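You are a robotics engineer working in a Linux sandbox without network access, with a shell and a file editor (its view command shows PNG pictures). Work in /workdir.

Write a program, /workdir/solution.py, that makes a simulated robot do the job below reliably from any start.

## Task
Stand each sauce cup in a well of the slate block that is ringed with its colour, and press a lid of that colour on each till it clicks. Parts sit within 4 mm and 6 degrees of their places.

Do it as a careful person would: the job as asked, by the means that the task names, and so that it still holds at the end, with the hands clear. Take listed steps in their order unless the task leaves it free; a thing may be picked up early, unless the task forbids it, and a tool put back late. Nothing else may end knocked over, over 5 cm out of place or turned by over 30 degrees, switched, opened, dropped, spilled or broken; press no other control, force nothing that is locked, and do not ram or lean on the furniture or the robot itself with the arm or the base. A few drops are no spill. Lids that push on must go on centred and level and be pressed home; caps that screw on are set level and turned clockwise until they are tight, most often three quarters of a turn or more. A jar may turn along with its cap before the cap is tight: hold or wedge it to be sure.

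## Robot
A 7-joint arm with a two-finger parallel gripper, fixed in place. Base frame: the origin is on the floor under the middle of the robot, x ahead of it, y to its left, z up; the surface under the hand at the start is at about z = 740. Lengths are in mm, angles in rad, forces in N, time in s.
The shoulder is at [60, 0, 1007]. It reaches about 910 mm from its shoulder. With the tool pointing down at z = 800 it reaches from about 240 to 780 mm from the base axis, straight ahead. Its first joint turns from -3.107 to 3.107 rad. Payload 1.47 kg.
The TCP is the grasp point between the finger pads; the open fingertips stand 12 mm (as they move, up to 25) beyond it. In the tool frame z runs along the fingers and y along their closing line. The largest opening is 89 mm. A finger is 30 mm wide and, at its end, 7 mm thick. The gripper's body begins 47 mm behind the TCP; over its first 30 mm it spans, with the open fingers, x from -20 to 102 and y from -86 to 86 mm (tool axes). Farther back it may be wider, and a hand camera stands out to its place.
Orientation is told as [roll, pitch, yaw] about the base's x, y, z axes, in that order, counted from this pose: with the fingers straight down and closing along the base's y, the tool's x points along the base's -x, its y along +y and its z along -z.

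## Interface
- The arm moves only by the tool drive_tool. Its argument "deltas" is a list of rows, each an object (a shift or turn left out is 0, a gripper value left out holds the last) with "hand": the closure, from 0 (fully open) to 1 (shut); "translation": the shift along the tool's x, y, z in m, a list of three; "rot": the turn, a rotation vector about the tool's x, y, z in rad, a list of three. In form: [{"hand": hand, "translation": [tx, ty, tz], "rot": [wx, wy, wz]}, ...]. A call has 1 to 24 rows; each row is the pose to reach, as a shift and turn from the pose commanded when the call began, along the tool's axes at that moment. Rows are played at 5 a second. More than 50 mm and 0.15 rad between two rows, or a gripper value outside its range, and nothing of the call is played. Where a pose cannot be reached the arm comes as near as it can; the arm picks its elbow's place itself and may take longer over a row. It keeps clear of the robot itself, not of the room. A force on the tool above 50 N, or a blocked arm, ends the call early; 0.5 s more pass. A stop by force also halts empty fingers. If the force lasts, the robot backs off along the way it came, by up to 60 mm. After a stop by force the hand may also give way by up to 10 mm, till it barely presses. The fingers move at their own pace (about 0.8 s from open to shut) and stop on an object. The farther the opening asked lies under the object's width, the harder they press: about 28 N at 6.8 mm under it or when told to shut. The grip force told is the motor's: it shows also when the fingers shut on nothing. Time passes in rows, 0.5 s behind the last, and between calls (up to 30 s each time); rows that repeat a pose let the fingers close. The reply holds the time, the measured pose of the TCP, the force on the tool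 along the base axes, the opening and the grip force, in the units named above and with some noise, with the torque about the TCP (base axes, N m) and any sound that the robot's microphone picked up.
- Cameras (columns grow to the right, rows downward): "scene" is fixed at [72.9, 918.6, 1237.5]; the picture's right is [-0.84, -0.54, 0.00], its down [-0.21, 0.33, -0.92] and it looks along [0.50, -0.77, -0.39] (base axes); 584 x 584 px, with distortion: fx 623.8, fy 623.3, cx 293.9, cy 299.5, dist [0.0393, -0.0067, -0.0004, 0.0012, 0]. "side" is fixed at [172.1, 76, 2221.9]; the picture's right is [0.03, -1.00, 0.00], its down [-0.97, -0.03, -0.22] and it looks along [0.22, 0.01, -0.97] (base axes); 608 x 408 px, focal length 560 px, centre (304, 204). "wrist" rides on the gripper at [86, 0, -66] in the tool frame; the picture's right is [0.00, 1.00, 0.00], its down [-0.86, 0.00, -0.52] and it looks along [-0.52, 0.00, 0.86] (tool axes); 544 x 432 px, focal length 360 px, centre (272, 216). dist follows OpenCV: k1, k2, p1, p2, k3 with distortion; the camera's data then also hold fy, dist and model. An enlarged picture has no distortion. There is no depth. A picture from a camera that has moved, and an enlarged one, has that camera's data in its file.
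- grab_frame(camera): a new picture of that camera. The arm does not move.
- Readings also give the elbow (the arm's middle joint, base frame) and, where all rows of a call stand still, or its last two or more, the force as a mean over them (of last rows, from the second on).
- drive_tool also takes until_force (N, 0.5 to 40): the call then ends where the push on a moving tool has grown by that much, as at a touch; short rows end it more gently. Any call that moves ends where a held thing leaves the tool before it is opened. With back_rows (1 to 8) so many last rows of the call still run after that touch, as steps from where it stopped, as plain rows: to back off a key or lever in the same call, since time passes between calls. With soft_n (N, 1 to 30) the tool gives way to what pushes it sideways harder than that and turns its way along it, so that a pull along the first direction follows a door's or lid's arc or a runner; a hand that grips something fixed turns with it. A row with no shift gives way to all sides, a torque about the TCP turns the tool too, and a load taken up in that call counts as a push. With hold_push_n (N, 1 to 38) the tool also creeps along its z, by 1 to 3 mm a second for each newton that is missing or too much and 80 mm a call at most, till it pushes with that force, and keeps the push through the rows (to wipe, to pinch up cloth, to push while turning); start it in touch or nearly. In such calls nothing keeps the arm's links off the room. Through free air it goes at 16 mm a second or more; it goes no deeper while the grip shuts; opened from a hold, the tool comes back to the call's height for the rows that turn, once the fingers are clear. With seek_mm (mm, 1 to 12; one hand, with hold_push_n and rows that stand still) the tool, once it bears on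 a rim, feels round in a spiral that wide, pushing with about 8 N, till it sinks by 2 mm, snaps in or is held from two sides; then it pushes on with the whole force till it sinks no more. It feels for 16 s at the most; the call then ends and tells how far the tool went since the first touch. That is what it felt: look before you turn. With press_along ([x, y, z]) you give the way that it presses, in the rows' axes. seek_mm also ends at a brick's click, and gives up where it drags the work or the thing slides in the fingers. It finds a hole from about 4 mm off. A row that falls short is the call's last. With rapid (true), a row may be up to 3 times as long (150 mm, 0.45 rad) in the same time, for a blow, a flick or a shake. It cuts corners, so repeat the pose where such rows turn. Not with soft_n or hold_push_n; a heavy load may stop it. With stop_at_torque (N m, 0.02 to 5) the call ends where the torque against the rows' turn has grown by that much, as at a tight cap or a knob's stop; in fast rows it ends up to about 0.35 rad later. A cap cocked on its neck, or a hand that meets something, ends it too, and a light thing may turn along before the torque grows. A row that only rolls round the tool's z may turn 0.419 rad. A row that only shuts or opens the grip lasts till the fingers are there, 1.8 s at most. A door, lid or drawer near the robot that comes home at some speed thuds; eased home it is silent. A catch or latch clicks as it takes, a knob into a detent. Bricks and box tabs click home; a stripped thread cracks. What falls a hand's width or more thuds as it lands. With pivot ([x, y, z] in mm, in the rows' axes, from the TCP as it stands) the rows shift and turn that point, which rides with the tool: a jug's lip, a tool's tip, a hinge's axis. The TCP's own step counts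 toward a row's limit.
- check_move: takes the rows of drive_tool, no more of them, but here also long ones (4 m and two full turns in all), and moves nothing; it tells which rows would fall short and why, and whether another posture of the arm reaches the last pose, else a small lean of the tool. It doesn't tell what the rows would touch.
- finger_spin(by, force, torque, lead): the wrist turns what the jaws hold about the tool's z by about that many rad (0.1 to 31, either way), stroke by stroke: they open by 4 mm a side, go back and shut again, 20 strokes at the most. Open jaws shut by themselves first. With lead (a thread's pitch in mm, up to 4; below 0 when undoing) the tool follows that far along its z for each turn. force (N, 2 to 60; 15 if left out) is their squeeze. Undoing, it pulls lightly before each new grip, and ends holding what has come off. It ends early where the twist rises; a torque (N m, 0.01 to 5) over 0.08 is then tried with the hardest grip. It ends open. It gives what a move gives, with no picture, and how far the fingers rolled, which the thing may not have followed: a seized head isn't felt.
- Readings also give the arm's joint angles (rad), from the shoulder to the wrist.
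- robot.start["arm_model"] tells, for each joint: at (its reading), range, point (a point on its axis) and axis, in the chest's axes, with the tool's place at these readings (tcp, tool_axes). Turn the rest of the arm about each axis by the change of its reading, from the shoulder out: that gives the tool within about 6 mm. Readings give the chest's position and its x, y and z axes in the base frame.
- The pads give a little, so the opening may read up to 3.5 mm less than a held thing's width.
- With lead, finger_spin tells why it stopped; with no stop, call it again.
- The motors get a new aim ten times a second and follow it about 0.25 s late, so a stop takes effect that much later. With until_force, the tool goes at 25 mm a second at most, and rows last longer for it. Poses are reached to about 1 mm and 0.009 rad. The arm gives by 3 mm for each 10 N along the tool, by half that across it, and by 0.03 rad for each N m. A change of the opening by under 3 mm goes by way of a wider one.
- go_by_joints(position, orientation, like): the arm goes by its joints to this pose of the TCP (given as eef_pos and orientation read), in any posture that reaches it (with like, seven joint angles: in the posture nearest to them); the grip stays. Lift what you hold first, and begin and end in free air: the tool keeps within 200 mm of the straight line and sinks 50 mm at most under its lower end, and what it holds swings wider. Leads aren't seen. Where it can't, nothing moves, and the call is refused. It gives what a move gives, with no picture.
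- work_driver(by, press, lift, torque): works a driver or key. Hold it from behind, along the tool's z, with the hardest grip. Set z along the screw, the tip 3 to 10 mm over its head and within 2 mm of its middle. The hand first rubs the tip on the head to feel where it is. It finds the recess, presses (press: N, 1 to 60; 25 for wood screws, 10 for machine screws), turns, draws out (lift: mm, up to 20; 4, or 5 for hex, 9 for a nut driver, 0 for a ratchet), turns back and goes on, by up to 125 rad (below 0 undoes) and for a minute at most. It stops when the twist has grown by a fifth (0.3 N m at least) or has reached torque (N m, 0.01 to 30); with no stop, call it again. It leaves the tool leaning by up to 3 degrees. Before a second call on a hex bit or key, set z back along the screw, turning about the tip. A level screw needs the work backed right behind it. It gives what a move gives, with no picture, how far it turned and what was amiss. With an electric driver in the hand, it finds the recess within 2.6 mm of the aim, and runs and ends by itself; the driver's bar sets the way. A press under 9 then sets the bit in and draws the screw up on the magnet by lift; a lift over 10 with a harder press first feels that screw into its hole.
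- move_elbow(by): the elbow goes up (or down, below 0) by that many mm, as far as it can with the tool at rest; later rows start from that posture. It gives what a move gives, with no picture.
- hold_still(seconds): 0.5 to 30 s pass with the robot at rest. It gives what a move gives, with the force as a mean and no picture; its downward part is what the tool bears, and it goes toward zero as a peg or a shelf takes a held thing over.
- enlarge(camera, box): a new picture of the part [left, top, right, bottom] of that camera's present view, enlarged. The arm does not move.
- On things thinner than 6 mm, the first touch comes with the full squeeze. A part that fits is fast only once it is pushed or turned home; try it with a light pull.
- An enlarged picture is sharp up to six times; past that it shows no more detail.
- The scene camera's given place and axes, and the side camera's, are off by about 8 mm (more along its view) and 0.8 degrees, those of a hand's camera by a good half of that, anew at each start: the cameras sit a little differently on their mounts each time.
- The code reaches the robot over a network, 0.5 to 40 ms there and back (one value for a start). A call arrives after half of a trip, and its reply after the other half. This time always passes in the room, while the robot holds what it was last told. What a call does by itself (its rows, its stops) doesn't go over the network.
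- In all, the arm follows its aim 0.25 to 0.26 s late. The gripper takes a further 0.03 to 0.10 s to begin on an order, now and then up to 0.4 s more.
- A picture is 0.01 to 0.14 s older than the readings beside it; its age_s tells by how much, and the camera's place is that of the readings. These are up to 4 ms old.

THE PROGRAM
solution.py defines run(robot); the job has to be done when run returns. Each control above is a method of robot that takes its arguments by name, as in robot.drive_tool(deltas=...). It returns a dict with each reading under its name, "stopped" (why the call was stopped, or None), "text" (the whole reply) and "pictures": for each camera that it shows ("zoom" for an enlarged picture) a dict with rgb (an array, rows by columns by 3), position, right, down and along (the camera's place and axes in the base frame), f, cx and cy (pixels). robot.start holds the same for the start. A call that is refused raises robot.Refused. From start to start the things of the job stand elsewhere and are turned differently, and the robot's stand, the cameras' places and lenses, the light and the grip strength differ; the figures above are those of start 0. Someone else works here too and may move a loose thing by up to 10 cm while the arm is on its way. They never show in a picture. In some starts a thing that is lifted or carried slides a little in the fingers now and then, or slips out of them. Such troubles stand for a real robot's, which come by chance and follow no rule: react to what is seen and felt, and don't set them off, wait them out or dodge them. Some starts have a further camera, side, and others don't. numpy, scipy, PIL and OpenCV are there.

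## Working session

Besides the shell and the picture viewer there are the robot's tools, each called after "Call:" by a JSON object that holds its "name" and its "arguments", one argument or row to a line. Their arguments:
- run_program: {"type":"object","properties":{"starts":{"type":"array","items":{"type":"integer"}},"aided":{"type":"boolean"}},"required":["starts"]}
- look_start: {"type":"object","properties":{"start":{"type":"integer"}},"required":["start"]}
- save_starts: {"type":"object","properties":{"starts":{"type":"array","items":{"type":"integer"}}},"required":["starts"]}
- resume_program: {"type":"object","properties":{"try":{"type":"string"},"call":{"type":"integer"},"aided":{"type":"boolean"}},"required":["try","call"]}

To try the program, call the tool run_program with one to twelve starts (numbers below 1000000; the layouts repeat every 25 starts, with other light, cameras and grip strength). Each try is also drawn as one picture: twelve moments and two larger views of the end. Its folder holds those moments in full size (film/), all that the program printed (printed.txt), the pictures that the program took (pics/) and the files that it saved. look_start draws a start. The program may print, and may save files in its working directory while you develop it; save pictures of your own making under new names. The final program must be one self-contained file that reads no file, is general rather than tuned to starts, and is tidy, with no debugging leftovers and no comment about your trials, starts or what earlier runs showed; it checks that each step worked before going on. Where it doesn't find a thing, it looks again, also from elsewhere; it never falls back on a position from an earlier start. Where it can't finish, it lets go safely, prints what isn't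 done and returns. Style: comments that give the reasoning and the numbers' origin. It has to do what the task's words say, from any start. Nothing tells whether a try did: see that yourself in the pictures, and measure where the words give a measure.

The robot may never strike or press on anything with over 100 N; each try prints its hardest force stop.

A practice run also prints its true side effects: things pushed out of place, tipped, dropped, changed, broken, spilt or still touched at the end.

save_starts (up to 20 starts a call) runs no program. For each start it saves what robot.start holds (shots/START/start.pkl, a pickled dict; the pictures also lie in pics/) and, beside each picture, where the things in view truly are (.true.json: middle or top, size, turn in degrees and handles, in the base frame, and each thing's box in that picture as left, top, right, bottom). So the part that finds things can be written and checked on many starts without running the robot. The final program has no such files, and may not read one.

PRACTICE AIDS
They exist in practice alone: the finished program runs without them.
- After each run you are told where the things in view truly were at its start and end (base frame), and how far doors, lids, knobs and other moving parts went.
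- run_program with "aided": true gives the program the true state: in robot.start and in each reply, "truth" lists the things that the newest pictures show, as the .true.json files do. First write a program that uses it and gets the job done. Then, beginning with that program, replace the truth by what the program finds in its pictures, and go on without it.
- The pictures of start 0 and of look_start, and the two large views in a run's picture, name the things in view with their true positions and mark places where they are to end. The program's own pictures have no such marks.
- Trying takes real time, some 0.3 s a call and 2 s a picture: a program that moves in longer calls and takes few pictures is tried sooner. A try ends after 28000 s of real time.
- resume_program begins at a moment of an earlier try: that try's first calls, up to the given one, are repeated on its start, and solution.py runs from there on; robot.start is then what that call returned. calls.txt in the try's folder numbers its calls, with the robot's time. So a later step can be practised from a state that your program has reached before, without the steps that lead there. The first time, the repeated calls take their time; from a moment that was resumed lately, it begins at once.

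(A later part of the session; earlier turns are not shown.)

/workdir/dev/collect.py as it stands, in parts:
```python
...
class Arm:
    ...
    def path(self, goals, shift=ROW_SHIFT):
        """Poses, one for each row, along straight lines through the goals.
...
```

Call:
{"name": "run_program", "arguments": {
  "starts": [102,103,106,107,108,110,112,116,117,120,121,122],
  "aided": true
}}

```text
start 102: the program ran to its end; ended at 76 s after 66 calls; force stops 0; side effects: none; picture: runs/013_start102/film.png
truly, at the start (base frame, mm): slate sauce block middle [605.0, 55.0, 754.0], turned -90.0 degrees; tartar sauce cup middle [561.0, 330.0, 766.0], turned 58.0 degrees; hot sauce cup middle [453.0, 126.0, 758.0], turned -72.0 degrees; tartar sauce cup middle [458.0, 23.0, 758.0], turned 83.0 degrees; mustard sauce cup middle [800.0, 444.0, 758.0], turned 124.0 degrees; tartar sauce cup middle [389.0, 221.0, 758.0], turned -176.0 degrees; hot sauce cup middle [588.0, 469.0, 758.0], turned -155.0 degrees; cream cup lid middle [407.0, -264.0, 745.0], turned 42.0 degrees; red cup lid middle [425.0, -162.0, 745.0], turned 83.0 degrees; cream cup lid middle [723.0, -251.0, 753.0], turned 83.0 degrees; yellow cup lid middle [469.0, -63.0, 745.0], turned 93.0 degrees; cream cup lid middle [628.0, -209.0, 753.0], turned -68.0 degrees; red cup lid middle [747.0, -374.0, 745.0], turned 158.0 degrees; blue lid board middle [610.0, -210.0, 744.0], turned -90.0 degrees
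truly, at the end (base frame, mm): slate sauce block middle [605.0, 55.0, 754.0], turned -90.0 degrees; tartar sauce cup middle [561.0, 330.0, 766.0], turned 58.0 degrees; hot sauce cup middle [453.0, 126.0, 758.0], turned -72.0 degrees; tartar sauce cup middle [458.0, 23.0, 758.0], turned 83.0 degrees; mustard sauce cup middle [800.0, 444.0, 758.0], turned 124.0 degrees; tartar sauce cup middle [389.0, 221.0, 758.0], turned -176.0 degrees; hot sauce cup middle [588.0, 469.0, 758.0], turned -155.0 degrees; cream cup lid middle [407.0, -264.0, 745.0], turned 42.0 degrees; red cup lid middle [425.0, -162.0, 745.0], turned 83.0 degrees; cream cup lid middle [723.0, -251.0, 753.0], turned 83.0 degrees; yellow cup lid middle [469.0, -63.0, 745.0], turned 93.0 degrees; cream cup lid middle [628.0, -209.0, 753.0], turned -68.0 degrees; red cup lid middle [747.0, -374.0, 745.0], turned 158.0 degrees; brown cup board middle [616.0, 336.0, 744.0], turned -95.0 degrees

start 103: the program ran to its end; ended at 73 s after 66 calls; force stops 0; side effects: none; picture: runs/013_start103/film.png
truly, at the start (base frame, mm): slate sauce block middle [605.0, 55.0, 754.0], turned -90.0 degrees; tartar sauce cup middle [475.0, 276.0, 763.0], turned -81.0 degrees; hot sauce cup middle [533.0, 477.0, 758.0], turned 115.0 degrees; tartar sauce cup middle [600.0, 290.0, 766.0], turned -38.0 degrees; mustard sauce cup middle [509.0, 348.0, 766.0], turned -78.0 degrees; tartar sauce cup middle [704.0, 260.0, 766.0], turned 29.0 degrees; hot sauce cup middle [435.0, 189.0, 758.0], turned -92.0 degrees; cream cup lid middle [708.0, -163.0, 753.0], turned 49.0 degrees; red cup lid middle [547.0, -272.0, 753.0], turned 75.0 degrees; cream cup lid middle [475.0, -365.0, 745.0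], turned 100.0 degrees; yellow cup lid middle [489.0, -179.0, 753.0], turned -83.0 degrees; cream cup lid middle [425.0, -54.0, 745.0], turned 118.0 degrees; red cup lid middle [873.0, -248.0, 745.0], turned -159.0 degrees; blue lid board middle [610.0, -210.0, 744.0], turned -90.0 degrees
truly, at the end (base frame, mm): slate sauce block middle [605.0, 55.0, 754.0], turned -90.0 degrees; tartar sauce cup middle [475.0, 276.0, 763.0], turned -81.0 degrees; hot sauce cup middle [533.0, 477.0, 758.0], turned 115.0 degrees; tartar sauce cup middle [600.0, 290.0, 766.0], turned -38.0 degrees; mustard sauce cup middle [509.0, 348.0, 766.0], turned -78.0 degrees; tartar sauce cup middle [704.0, 260.0, 766.0], turned 29.0 degrees; hot sauce cup middle [435.0, 189.0, 758.0], turned -92.0 degrees; cream cup lid middle [708.0, -163.0, 753.0], turned 49.0 degrees; red cup lid middle [547.0, -272.0, 753.0], turned 75.0 degrees; cream cup lid middle [475.0, -365.0, 745.0], turned 100.0 degrees; yellow cup lid middle [489.0, -179.0, 753.0], turned -83.0 degrees; cream cup lid middle [425.0, -54.0, 745.0], turned 118.0 degrees; red cup lid middle [873.0, -248.0, 745.0], turned -159.0 degrees; brown cup board middle [610.0, 320.0, 744.0], turned -90.0 degrees

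start 106: the program ran to its end; ended at 70 s after 59 calls; force stops 0; side effects: none; picture: runs/013_start106/film.png
truly, at the start (base frame, mm): slate sauce block middle [655.0, 5.0, 754.0], turned -90.0 degrees; tartar sauce cup middle [738.0, 369.0, 766.0], turned 72.0 degrees; hot sauce cup middle [651.0, 348.0, 766.0], turned -24.0 degrees; tartar sauce cup middle [525.0, 200.0, 763.0], turned -173.0 degrees; mustard sauce cup middle [802.0, 271.0, 762.0], turned -21.0 degrees; tartar sauce cup middle [514.0, -29.0, 758.0], turned 142.0 degrees; hot sauce cup middle [631.0, 206.0, 766.0], turned -47.0 degrees; cream cup lid middle [660.0, -267.0, 753.0], turned 172.0 degrees; red cup lid middle [489.0, -216.0, 745.0], turned 1.0 degrees; cream cup lid middle [733.0, -169.0, 753.0], turned -80.0 degrees; yellow cup lid middle [541.0, -342.0, 751.0], turned 61.0 degrees; cream cup lid middle [875.0, -267.0, 745.0], turned 108.0 degrees; red cup lid middle [642.0, -429.0, 745.0], turned -54.0 degrees
truly, at the end (base frame, mm): slate sauce block middle [655.0, 5.0, 754.0], turned -90.0 degrees; tartar sauce cup middle [738.0, 369.0, 766.0], turned 72.0 degrees; hot sauce cup middle [651.0, 348.0, 766.0], turned -24.0 degrees; tartar sauce cup middle [525.0, 200.0, 763.0], turned -173.0 degrees; mustard sauce cup middle [802.0, 271.0, 762.0], turned -21.0 degrees; tartar sauce cup middle [514.0, -29.0, 758.0], turned 142.0 degrees; hot sauce cup middle [631.0, 206.0, 766.0], turned -47.0 degrees; cream cup lid middle [660.0, -267.0, 753.0], turned 172.0 degrees; red cup lid middle [489.0, -216.0, 745.0], turned 1.0 degrees; cream cup lid middle [733.0, -169.0, 753.0], turned -80.0 degrees; yellow cup lid middle [541.0, -342.0, 751.0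], turned 61.0 degrees; cream cup lid middle [875.0, -267.0, 745.0], turned 108.0 degrees; red cup lid middle [642.0, -429.0, 745.0], turned -54.0 degrees; brown cup board middle [660.0, 270.0, 744.0], turned -90.0 degrees; sauce cup leaflet middle [914.0, 4.0, 873.0], turned -90.0 degrees

start 107: the program ran to its end; ended at 74 s after 66 calls; force stops 0; side effects: none; picture: runs/013_start107/film.png
truly, at the start (base frame, mm): slate sauce block middle [416.0, 122.0, 754.0], turned 18.0 degrees; tartar sauce cup middle [337.0, 360.0, 758.0], turned -93.0 degrees; hot sauce cup middle [634.0, 485.0, 762.0], turned 157.0 degrees; tartar sauce cup middle [710.0, 197.0, 758.0], turned -74.0 degrees; mustard sauce cup middle [544.0, 294.0, 766.0], turned -160.0 degrees; tartar sauce cup middle [722.0, 461.0, 766.0], turned -52.0 degrees; hot sauce cup middle [513.0, 481.0, 763.0], turned 67.0 degrees; cream cup lid middle [705.0, -282.0, 749.0], turned 10.0 degrees; red cup lid middle [673.0, 84.0, 745.0], turned 148.0 degrees; cream cup lid middle [737.0, -202.0, 752.0], turned 169.0 degrees; yellow cup lid middle [504.0, -90.0, 753.0], turned -67.0 degrees; cream cup lid middle [638.0, -115.0, 753.0], turned -148.0 degrees; red cup lid middle [521.0, -269.0, 751.0], turned 5.0 degrees
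truly, at the end (base frame, mm): slate sauce block middle [416.0, 122.0, 754.0], turned 18.0 degrees; tartar sauce cup middle [337.0, 360.0, 758.0], turned -93.0 degrees; hot sauce cup middle [634.0, 485.0, 762.0], turned 157.0 degrees; tartar sauce cup middle [710.0, 197.0, 758.0], turned -74.0 degrees; mustard sauce cup middle [544.0, 294.0, 766.0], turned -160.0 degrees; tartar sauce cup middle [722.0, 461.0, 766.0], turned -52.0 degrees; hot sauce cup middle [513.0, 481.0, 763.0], turned 67.0 degrees; cream cup lid middle [705.0, -282.0, 749.0], turned 10.0 degrees; red cup lid middle [673.0, 84.0, 745.0], turned 148.0 degrees; cream cup lid middle [737.0, -202.0, 752.0], turned 169.0 degrees; yellow cup lid middle [504.0, -90.0, 753.0], turned -67.0 degrees; cream cup lid middle [638.0, -115.0, 753.0], turned -148.0 degrees; red cup lid middle [521.0, -269.0, 751.0], turned 5.0 degrees; brown cup board middle [610.0, 370.0, 744.0], turned -90.0 degrees

start 108: the program ran to its end; ended at 64 s after 62 calls; force stops 0; side effects: none; picture: runs/013_start108/film.png
truly, at the start (base frame, mm): slate sauce block middle [656.0, 66.0, 754.0], turned -83.0 degrees; tartar sauce cup middle [672.0, 465.0, 762.0], turned -112.0 degrees; hot sauce cup middle [426.0, 310.0, 758.0], turned -65.0 degrees; tartar sauce cup middle [530.0, 436.0, 762.0], turned 115.0 degrees; mustard sauce cup middle [630.0, 369.0, 766.0], turned 163.0 degrees; tartar sauce cup middle [813.0, 419.0, 762.0], turned -44.0 degrees; hot sauce cup middle [459.0, 176.0, 758.0], turned -14.0 degrees; cream cup lid middle [475.0, -275.0, 745.0], turned -40.0 degrees; red cup lid middle [865.0, -209.0, 745.0], turned 59.0 degrees; cream cup lid middle [691.0, -249.0,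 753.0], turned 161.0 degrees; yellow cup lid middle [730.0, -124.0, 753.0], turned -13.0 degrees; cream cup lid middle [480.0, -144.0, 745.0], turned -107.0 degrees; red cup lid middle [622.0, -339.0, 749.0], turned 176.0 degrees
truly, at the end (base frame, mm): slate sauce block middle [656.0, 66.0, 754.0], turned -83.0 degrees; tartar sauce cup middle [672.0, 465.0, 762.0], turned -112.0 degrees; hot sauce cup middle [426.0, 310.0, 758.0], turned -65.0 degrees; tartar sauce cup middle [530.0, 436.0, 762.0], turned 115.0 degrees; mustard sauce cup middle [630.0, 369.0, 766.0], turned 163.0 degrees; tartar sauce cup middle [813.0, 419.0, 762.0], turned -44.0 degrees; hot sauce cup middle [459.0, 176.0, 758.0], turned -14.0 degrees; cream cup lid middle [475.0, -275.0, 745.0], turned -40.0 degrees; red cup lid middle [865.0, -209.0, 745.0], turned 59.0 degrees; cream cup lid middle [691.0, -249.0, 753.0], turned 161.0 degrees; yellow cup lid middle [730.0, -124.0, 753.0], turned -13.0 degrees; cream cup lid middle [480.0, -144.0, 745.0], turned -107.0 degrees; red cup lid middle [622.0, -339.0, 749.0], turned 176.0 degrees; brown cup board middle [661.0, 348.0, 744.0], turned -97.0 degrees

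start 110: the program ran to its end; ended at 75 s after 66 calls; force stops 0; side effects: none; picture: runs/013_start110/film.png
truly, at the start (base frame, mm): slate sauce block middle [503.0, -30.0, 754.0], turned 156.0 degrees; tartar sauce cup middle [852.0, 349.0, 758.0], turned -31.0 degrees; hot sauce cup middle [673.0, 310.0, 766.0], turned 104.0 degrees; tartar sauce cup middle [721.0, 12.0, 758.0], turned 101.0 degrees; mustard sauce cup middle [712.0, 194.0, 766.0], turned 16.0 degrees; tartar sauce cup middle [403.0, 195.0, 758.0], turned -24.0 degrees; hot sauce cup middle [638.0, 139.0, 766.0], turned 80.0 degrees; cream cup lid middle [465.0, -443.0, 745.0], turned -17.0 degrees; red cup lid middle [588.0, -222.0, 753.0], turned -64.0 degrees; cream cup lid middle [735.0, -482.0, 745.0], turned -81.0 degrees; yellow cup lid middle [499.0, -273.0, 753.0], turned 176.0 degrees; cream cup lid middle [439.0, -352.0, 745.0], turned -75.0 degrees; red cup lid middle [666.0, -346.0, 753.0], turned 122.0 degrees; brown cup board middle [610.0, 220.0, 744.0], turned -90.0 degrees
truly, at the end (base frame, mm): slate sauce block middle [503.0, -30.0, 754.0], turned 156.0 degrees; tartar sauce cup middle [852.0, 349.0, 758.0], turned -31.0 degrees; hot sauce cup middle [673.0, 310.0, 766.0], turned 104.0 degrees; tartar sauce cup middle [721.0, 12.0, 758.0], turned 101.0 degrees; mustard sauce cup middle [712.0, 194.0, 766.0], turned 16.0 degrees; tartar sauce cup middle [403.0, 195.0, 758.0], turned -24.0 degrees; hot sauce cup middle [638.0, 139.0, 766.0], turned 80.0 degrees; cream cup lid middle [465.0, -443.0, 745.0], turned -17.0 degrees; red cup lid middle [588.0, -222.0, 753.0], turned -64.0 degrees; cream cup lid middle [735.0, -482.0,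 745.0], turned -81.0 degrees; yellow cup lid middle [499.0, -273.0, 753.0], turned 176.0 degrees; cream cup lid middle [439.0, -352.0, 745.0], turned -75.0 degrees; red cup lid middle [666.0, -346.0, 753.0], turned 122.0 degrees; brown cup board middle [610.0, 220.0, 744.0], turned -90.0 degrees; sauce cup leaflet middle [866.0, -47.0, 873.0], turned -91.0 degrees

start 112: the program ran to its end; ended at 71 s after 62 calls; force stops 0; side effects: none; picture: runs/013_start112/film.png
truly, at the start (base frame, mm): slate sauce block middle [657.0, 163.0, 754.0], turned 92.0 degrees; tartar sauce cup middle [665.0, 534.0, 763.0], turned -43.0 degrees; hot sauce cup middle [421.0, 374.0, 758.0], turned 139.0 degrees; tartar sauce cup middle [544.0, 441.0, 766.0], turned -99.0 degrees; mustard sauce cup middle [405.0, 472.0, 758.0], turned -62.0 degrees; tartar sauce cup middle [553.0, 519.0, 766.0], turned 142.0 degrees; hot sauce cup middle [417.0, 148.0, 758.0], turned -40.0 degrees; cream cup lid middle [463.0, -17.0, 749.0], turned -94.0 degrees; red cup lid middle [556.0, -98.0, 753.0], turned -87.0 degrees; cream cup lid middle [491.0, -186.0, 753.0], turned -52.0 degrees; yellow cup lid middle [648.0, -261.0, 745.0], turned -36.0 degrees; cream cup lid middle [703.0, -26.0, 753.0], turned 9.0 degrees; red cup lid middle [890.0, -106.0, 745.0], turned -177.0 degrees
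truly, at the end (base frame, mm): slate sauce block middle [657.0, 163.0, 754.0], turned 92.0 degrees; tartar sauce cup middle [665.0, 534.0, 763.0], turned -43.0 degrees; hot sauce cup middle [421.0, 374.0, 758.0], turned 139.0 degrees; tartar sauce cup middle [544.0, 441.0, 766.0], turned -99.0 degrees; mustard sauce cup middle [405.0, 472.0, 758.0], turned -62.0 degrees; tartar sauce cup middle [553.0, 519.0, 766.0], turned 142.0 degrees; hot sauce cup middle [417.0, 148.0, 758.0], turned -40.0 degrees; cream cup lid middle [463.0, -17.0, 749.0], turned -94.0 degrees; red cup lid middle [556.0, -98.0, 753.0], turned -87.0 degrees; cream cup lid middle [491.0, -186.0, 753.0], turned -52.0 degrees; yellow cup lid middle [648.0, -261.0, 745.0], turned -36.0 degrees; cream cup lid middle [703.0, -26.0, 753.0], turned 9.0 degrees; red cup lid middle [890.0, -106.0, 745.0], turned -177.0 degrees; brown cup board middle [610.0, 420.0, 744.0], turned -90.0 degrees; sauce cup leaflet middle [865.0, 155.0, 873.0], turned -90.0 degrees

start 116: the program ran to its end; ended at 73 s after 62 calls; force stops 0; side effects: none; picture: runs/013_start116/film.png
truly, at the start (base frame, mm): slate sauce block middle [605.0, 55.0, 754.0], turned -90.0 degrees; tartar sauce cup middle [701.0, 396.0, 766.0], turned 107.0 degrees; hot sauce cup middle [382.0, 370.0, 758.0], turned -51.0 degrees; tartar sauce cup middle [604.0, 287.0, 766.0], turned -8.0 degrees; mustard sauce cup middle [680.0, 227.0, 766.0], turned 92.0 degrees; tartar sauce cup middle [604.0, 455.0, 761.0], turned -39.0 degrees; hot sauce cup middle [411.0, 218.0, 758.0], turned -54.0 degrees; cream cup lid middle [820.0, -213.0, 745.0], turned 98.0 degrees; red cup lid middle [420.0, -256.0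, 745.0], turned 92.0 degrees; cream cup lid middle [652.0, -326.0, 750.0], turned -1.0 degrees; yellow cup lid middle [451.0, -39.0, 745.0], turned 122.0 degrees; cream cup lid middle [692.0, -164.0, 753.0], turned -90.0 degrees; red cup lid middle [452.0, -355.0, 745.0], turned 105.0 degrees; brown cup board middle [610.0, 320.0, 744.0], turned -90.0 degrees
truly, at the end (base frame, mm): slate sauce block middle [605.0, 55.0, 754.0], turned -90.0 degrees; tartar sauce cup middle [701.0, 396.0, 766.0], turned 107.0 degrees; hot sauce cup middle [382.0, 370.0, 758.0], turned -51.0 degrees; tartar sauce cup middle [604.0, 287.0, 766.0], turned -8.0 degrees; mustard sauce cup middle [680.0, 227.0, 766.0], turned 92.0 degrees; tartar sauce cup middle [604.0, 455.0, 761.0], turned -39.0 degrees; hot sauce cup middle [411.0, 218.0, 758.0], turned -54.0 degrees; cream cup lid middle [820.0, -213.0, 745.0], turned 98.0 degrees; red cup lid middle [420.0, -256.0, 745.0], turned 92.0 degrees; cream cup lid middle [652.0, -326.0, 750.0], turned -1.0 degrees; yellow cup lid middle [451.0, -39.0, 745.0], turned 122.0 degrees; cream cup lid middle [692.0, -164.0, 753.0], turned -90.0 degrees; red cup lid middle [452.0, -355.0, 745.0], turned 105.0 degrees; brown cup board middle [610.0, 320.0, 744.0], turned -90.0 degrees; sauce cup leaflet middle [859.0, 145.0, 873.0], turned -90.0 degrees

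start 117: the program ran to its end; ended at 76 s after 66 calls; force stops 0; side effects: none; picture: runs/013_start117/film.png
truly, at the start (base frame, mm): slate sauce block middle [605.0, -45.0, 754.0], turned -90.0 degrees; tartar sauce cup middle [705.0, 153.0, 766.0], turned -69.0 degrees; hot sauce cup middle [720.0, 330.0, 764.0], turned -143.0 degrees; tartar sauce cup middle [729.0, -12.0, 758.0], turned 91.0 degrees; mustard sauce cup middle [403.0, 140.0, 758.0], turned -39.0 degrees; tartar sauce cup middle [545.0, 335.0, 762.0], turned -164.0 degrees; hot sauce cup middle [563.0, 207.0, 766.0], turned 1.0 degrees; cream cup lid middle [685.0, -491.0, 745.0], turned 26.0 degrees; red cup lid middle [611.0, -353.0, 753.0], turned 3.0 degrees; cream cup lid middle [407.0, -347.0, 745.0], turned 105.0 degrees; yellow cup lid middle [427.0, -154.0, 745.0], turned 87.0 degrees; cream cup lid middle [558.0, -255.0, 753.0], turned -175.0 degrees; red cup lid middle [567.0, -469.0, 745.0], turned -106.0 degrees; brown cup board middle [610.0, 220.0, 744.0], turned -90.0 degrees
truly, at the end (base frame, mm): slate sauce block middle [605.0, -45.0, 754.0], turned -90.0 degrees; tartar sauce cup middle [705.0, 153.0, 766.0], turned -69.0 degrees; hot sauce cup middle [720.0, 330.0, 764.0], turned -143.0 degrees; tartar sauce cup middle [729.0, -12.0, 758.0], turned 91.0 degrees; mustard sauce cup middle [403.0, 140.0, 758.0], turned -39.0 degrees; tartar sauce cup middle [545.0, 335.0, 762.0], turned -164.0 degrees; hot sauce cup middle [563.0, 207.0, 766.0], turned 1.0 degrees; cream cup lid middle [685.0, -491.0, 745.0], turned 26.0 degrees; red cup lid middle [611.0, -353.0, 753.0], turned 3.0 degrees; cream cup lid middle [407.0, -347.0, 745.0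], turned 105.0 degrees; yellow cup lid middle [427.0, -154.0, 745.0], turned 87.0 degrees; cream cup lid middle [558.0, -255.0, 753.0], turned -175.0 degrees; red cup lid middle [567.0, -469.0, 745.0], turned -106.0 degrees; brown cup board middle [610.0, 220.0, 744.0], turned -90.0 degrees

start 120: the program ran to its end; ended at 80 s after 66 calls; force stops 0; side effects: none; picture: runs/013_start120/film.png
truly, at the start (base frame, mm): slate sauce block middle [466.0, -56.0, 754.0], turned -169.0 degrees; tartar sauce cup middle [694.0, 229.0, 766.0], turned 92.0 degrees; hot sauce cup middle [586.0, 287.0, 766.0], turned -107.0 degrees; tartar sauce cup middle [638.0, 386.0, 758.0], turned 92.0 degrees; mustard sauce cup middle [349.0, 158.0, 758.0], turned 110.0 degrees; tartar sauce cup middle [432.0, 106.0, 758.0], turned -158.0 degrees; hot sauce cup middle [423.0, 190.0, 758.0], turned -85.0 degrees; cream cup lid middle [375.0, -400.0, 745.0], turned -143.0 degrees; red cup lid middle [688.0, 63.0, 745.0], turned 74.0 degrees; cream cup lid middle [792.0, -323.0, 745.0], turned 18.0 degrees; yellow cup lid middle [703.0, -260.0, 753.0], turned 72.0 degrees; cream cup lid middle [403.0, -229.0, 745.0], turned 139.0 degrees; red cup lid middle [536.0, -430.0, 749.0], turned 121.0 degrees
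truly, at the end (base frame, mm): slate sauce block middle [466.0, -56.0, 754.0], turned -169.0 degrees; tartar sauce cup middle [694.0, 229.0, 766.0], turned 92.0 degrees; hot sauce cup middle [586.0, 287.0, 766.0], turned -107.0 degrees; tartar sauce cup middle [638.0, 386.0, 758.0], turned 92.0 degrees; mustard sauce cup middle [349.0, 158.0, 758.0], turned 110.0 degrees; tartar sauce cup middle [432.0, 106.0, 758.0], turned -158.0 degrees; hot sauce cup middle [423.0, 190.0, 758.0], turned -85.0 degrees; cream cup lid middle [375.0, -400.0, 745.0], turned -143.0 degrees; red cup lid middle [688.0, 63.0, 745.0], turned 74.0 degrees; cream cup lid middle [792.0, -323.0, 745.0], turned 18.0 degrees; yellow cup lid middle [703.0, -260.0, 753.0], turned 72.0 degrees; cream cup lid middle [403.0, -229.0, 745.0], turned 139.0 degrees; red cup lid middle [536.0, -430.0, 749.0], turned 121.0 degrees; brown cup board middle [610.0, 220.0, 744.0], turned -90.0 degrees

start 121: the program ran to its end; ended at 71 s after 66 calls; force stops 0; side effects: none; picture: runs/013_start121/film.png
truly, at the start (base frame, mm): slate sauce block middle [445.0, -44.0, 754.0], turned -19.0 degrees; tartar sauce cup middle [713.0, 302.0, 766.0], turned -153.0 degrees; hot sauce cup middle [474.0, 271.0, 763.0], turned 5.0 degrees; tartar sauce cup middle [582.0, 372.0, 758.0], turned 176.0 degrees; mustard sauce cup middle [657.0, 36.0, 758.0], turned -13.0 degrees; tartar sauce cup middle [503.0, 185.0, 766.0], turned 66.0 degrees; hot sauce cup middle [653.0, -42.0, 758.0], turned 116.0 degrees; cream cup lid middle [438.0, -227.0, 745.0], turned 70.0 degrees; red cup lid middle [663.0, -214.0, 753.0], turned -163.0 degrees; cream cup lid middle [756.0, -398.0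, 749.0], turned 125.0 degrees; yellow cup lid middle [421.0, -431.0, 745.0], turned -15.0 degrees; cream cup lid middle [730.0, -308.0, 753.0], turned 69.0 degrees; red cup lid middle [674.0, -125.0, 745.0], turned -29.0 degrees; brown cup board middle [607.0, 237.0, 744.0], turned -92.0 degrees
truly, at the end (base frame, mm): slate sauce block middle [445.0, -44.0, 754.0], turned -19.0 degrees; tartar sauce cup middle [713.0, 302.0, 766.0], turned -153.0 degrees; hot sauce cup middle [474.0, 271.0, 763.0], turned 5.0 degrees; tartar sauce cup middle [582.0, 372.0, 758.0], turned 176.0 degrees; mustard sauce cup middle [657.0, 36.0, 758.0], turned -13.0 degrees; tartar sauce cup middle [503.0, 185.0, 766.0], turned 66.0 degrees; hot sauce cup middle [653.0, -42.0, 758.0], turned 116.0 degrees; cream cup lid middle [438.0, -227.0, 745.0], turned 70.0 degrees; red cup lid middle [663.0, -214.0, 753.0], turned -163.0 degrees; cream cup lid middle [756.0, -398.0, 749.0], turned 125.0 degrees; yellow cup lid middle [421.0, -431.0, 745.0], turned -15.0 degrees; cream cup lid middle [730.0, -308.0, 753.0], turned 69.0 degrees; red cup lid middle [674.0, -125.0, 745.0], turned -29.0 degrees; brown cup board middle [607.0, 237.0, 744.0], turned -92.0 degrees

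start 122: the program ran to its end; ended at 78 s after 66 calls; force stops 0; side effects: none; picture: runs/013_start122/film.png
truly, at the start (base frame, mm): slate sauce block middle [604.0, -67.0, 754.0], turned -89.0 degrees; tartar sauce cup middle [806.0, 267.0, 758.0], turned -148.0 degrees; hot sauce cup middle [560.0, 159.0, 766.0], turned -58.0 degrees; tartar sauce cup middle [444.0, 65.0, 758.0], turned 165.0 degrees; mustard sauce cup middle [604.0, 337.0, 762.0], turned -19.0 degrees; tartar sauce cup middle [678.0, 141.0, 766.0], turned 54.0 degrees; hot sauce cup middle [512.0, 402.0, 758.0], turned 4.0 degrees; cream cup lid middle [801.0, -329.0, 745.0], turned 55.0 degrees; red cup lid middle [464.0, -117.0, 745.0], turned 70.0 degrees; cream cup lid middle [403.0, -264.0, 745.0], turned 111.0 degrees; yellow cup lid middle [494.0, -398.0, 753.0], turned 3.0 degrees; cream cup lid middle [464.0, -27.0, 745.0], turned 70.0 degrees; red cup lid middle [585.0, -445.0, 750.0], turned 42.0 degrees; blue lid board middle [596.0, -326.0, 744.0], turned -82.0 degrees
truly, at the end (base frame, mm): slate sauce block middle [604.0, -67.0, 754.0], turned -89.0 degrees; tartar sauce cup middle [806.0, 267.0, 758.0], turned -148.0 degrees; hot sauce cup middle [560.0, 159.0, 766.0], turned -58.0 degrees; tartar sauce cup middle [444.0, 65.0, 758.0], turned 165.0 degrees; mustard sauce cup middle [604.0, 337.0, 762.0], turned -19.0 degrees; tartar sauce cup middle [678.0, 141.0, 766.0], turned 54.0 degrees; hot sauce cup middle [512.0, 402.0, 758.0], turned 4.0 degrees; cream cup lid middle [801.0, -329.0, 745.0], turned 55.0 degrees; red cup lid middle [464.0, -117.0, 745.0], turned 70.0 degrees; cream cup lid middle [403.0, -264.0, 745.0], turned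 111.0 degrees; yellow cup lid middle [494.0, -398.0, 753.0], turned 3.0 degrees; cream cup lid middle [464.0, -27.0, 745.0], turned 70.0 degrees; red cup lid middle [585.0, -445.0, 750.0], turned 42.0 degrees; brown cup board middle [610.0, 220.0, 744.0], turned -90.0 degrees
```

```bash
cd /workdir; grep 'no view' runs/013*/log.txt | cut -c1-110; cat > dev/data.py <<'E'
import pickle,glob,cv2,numpy as np
def sets(pat='runs/01[23]*/data.pkl'):
    for f in sorted(glob.glob(pat)):
        log,T=pickle.load(open(f,'rb'))
        for l in log: l[1]['rgb']=cv2.imdecode(l[1]['rgb'],1)
        yield f.split('/')[1].split('start')[1],log,T
E
python3 - <<'E'
import sys; sys.path.insert(0,'dev')
from data import *
tiles=[]
for n,log,T in sets():
    print(n,[(t['centre'],t['yaw']) for t in T if 'leaflet' in t['name']],end='; ')
    for tag,p,_,_ in log:
        if isinstance(tag,tuple) and 'sauce' in tag[0] and p['f']>400:
            tiles.append(cv2.resize(p['rgb'][76:356,132:412],(160,160),interpolation=cv2.INTER_AREA))
tiles=tiles[:72]
cv2.imwrite('dev/m.png',np.vstack([np.hstack(tiles[i:i+12]) for i in range(0,72,12)])[...,::-1])
E
```

```text
runs/013_start106/log.txt:no view {'name': 'cream cup lid', 'centre': [875.0, -267.0, 745.0], 'size': [56.0, 5
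runs/013_start106/log.txt:no view {'name': 'mustard sauce cup', 'centre': [802.0, 271.0, 762.0], 'size': [49.0
runs/013_start108/log.txt:no view {'name': 'red cup lid', 'centre': [865.0, -209.0, 745.0], 'size': [56.0, 56.
runs/013_start112/log.txt:no view {'name': 'red cup lid', 'centre': [890.0, -106.0, 745.0], 'size': [56.0, 56.
runs/013_start116/log.txt:no view {'name': 'cream cup lid', 'centre': [820.0, -213.0, 745.0], 'size': [56.0, 5
1 [([857.0, -30.0, 873.0], -90.0)]; 12 [([865.0, 155.0, 873.0], -90.0)]; 102 [([865.0, 55.0, 873.0], -90.0)]; 103 [([865.0, 55.0, 873.0], -90.0)]; 106 [([914.0, 4.0, 873.0], -90.0)]; 107 [([865.0, 105.0, 873.0], -90.0)]; 108 [([915.0, 73.0, 873.0], -91.0)]; 110 [([866.0, -47.0, 873.0], -91.0)]; 112 [([865.0, 155.0, 873.0], -90.0)]; 116 [([859.0, 145.0, 873.0], -90.0)]; 117 [([866.0, -27.0, 873.0], -90.0)]; 120 [([863.0, -48.0, 873.0], -91.0)]; 121 [([867.0, -18.0, 873.0], -86.0)]; 122 [([858.0, -28.0, 873.0], -91.0)]; 
```

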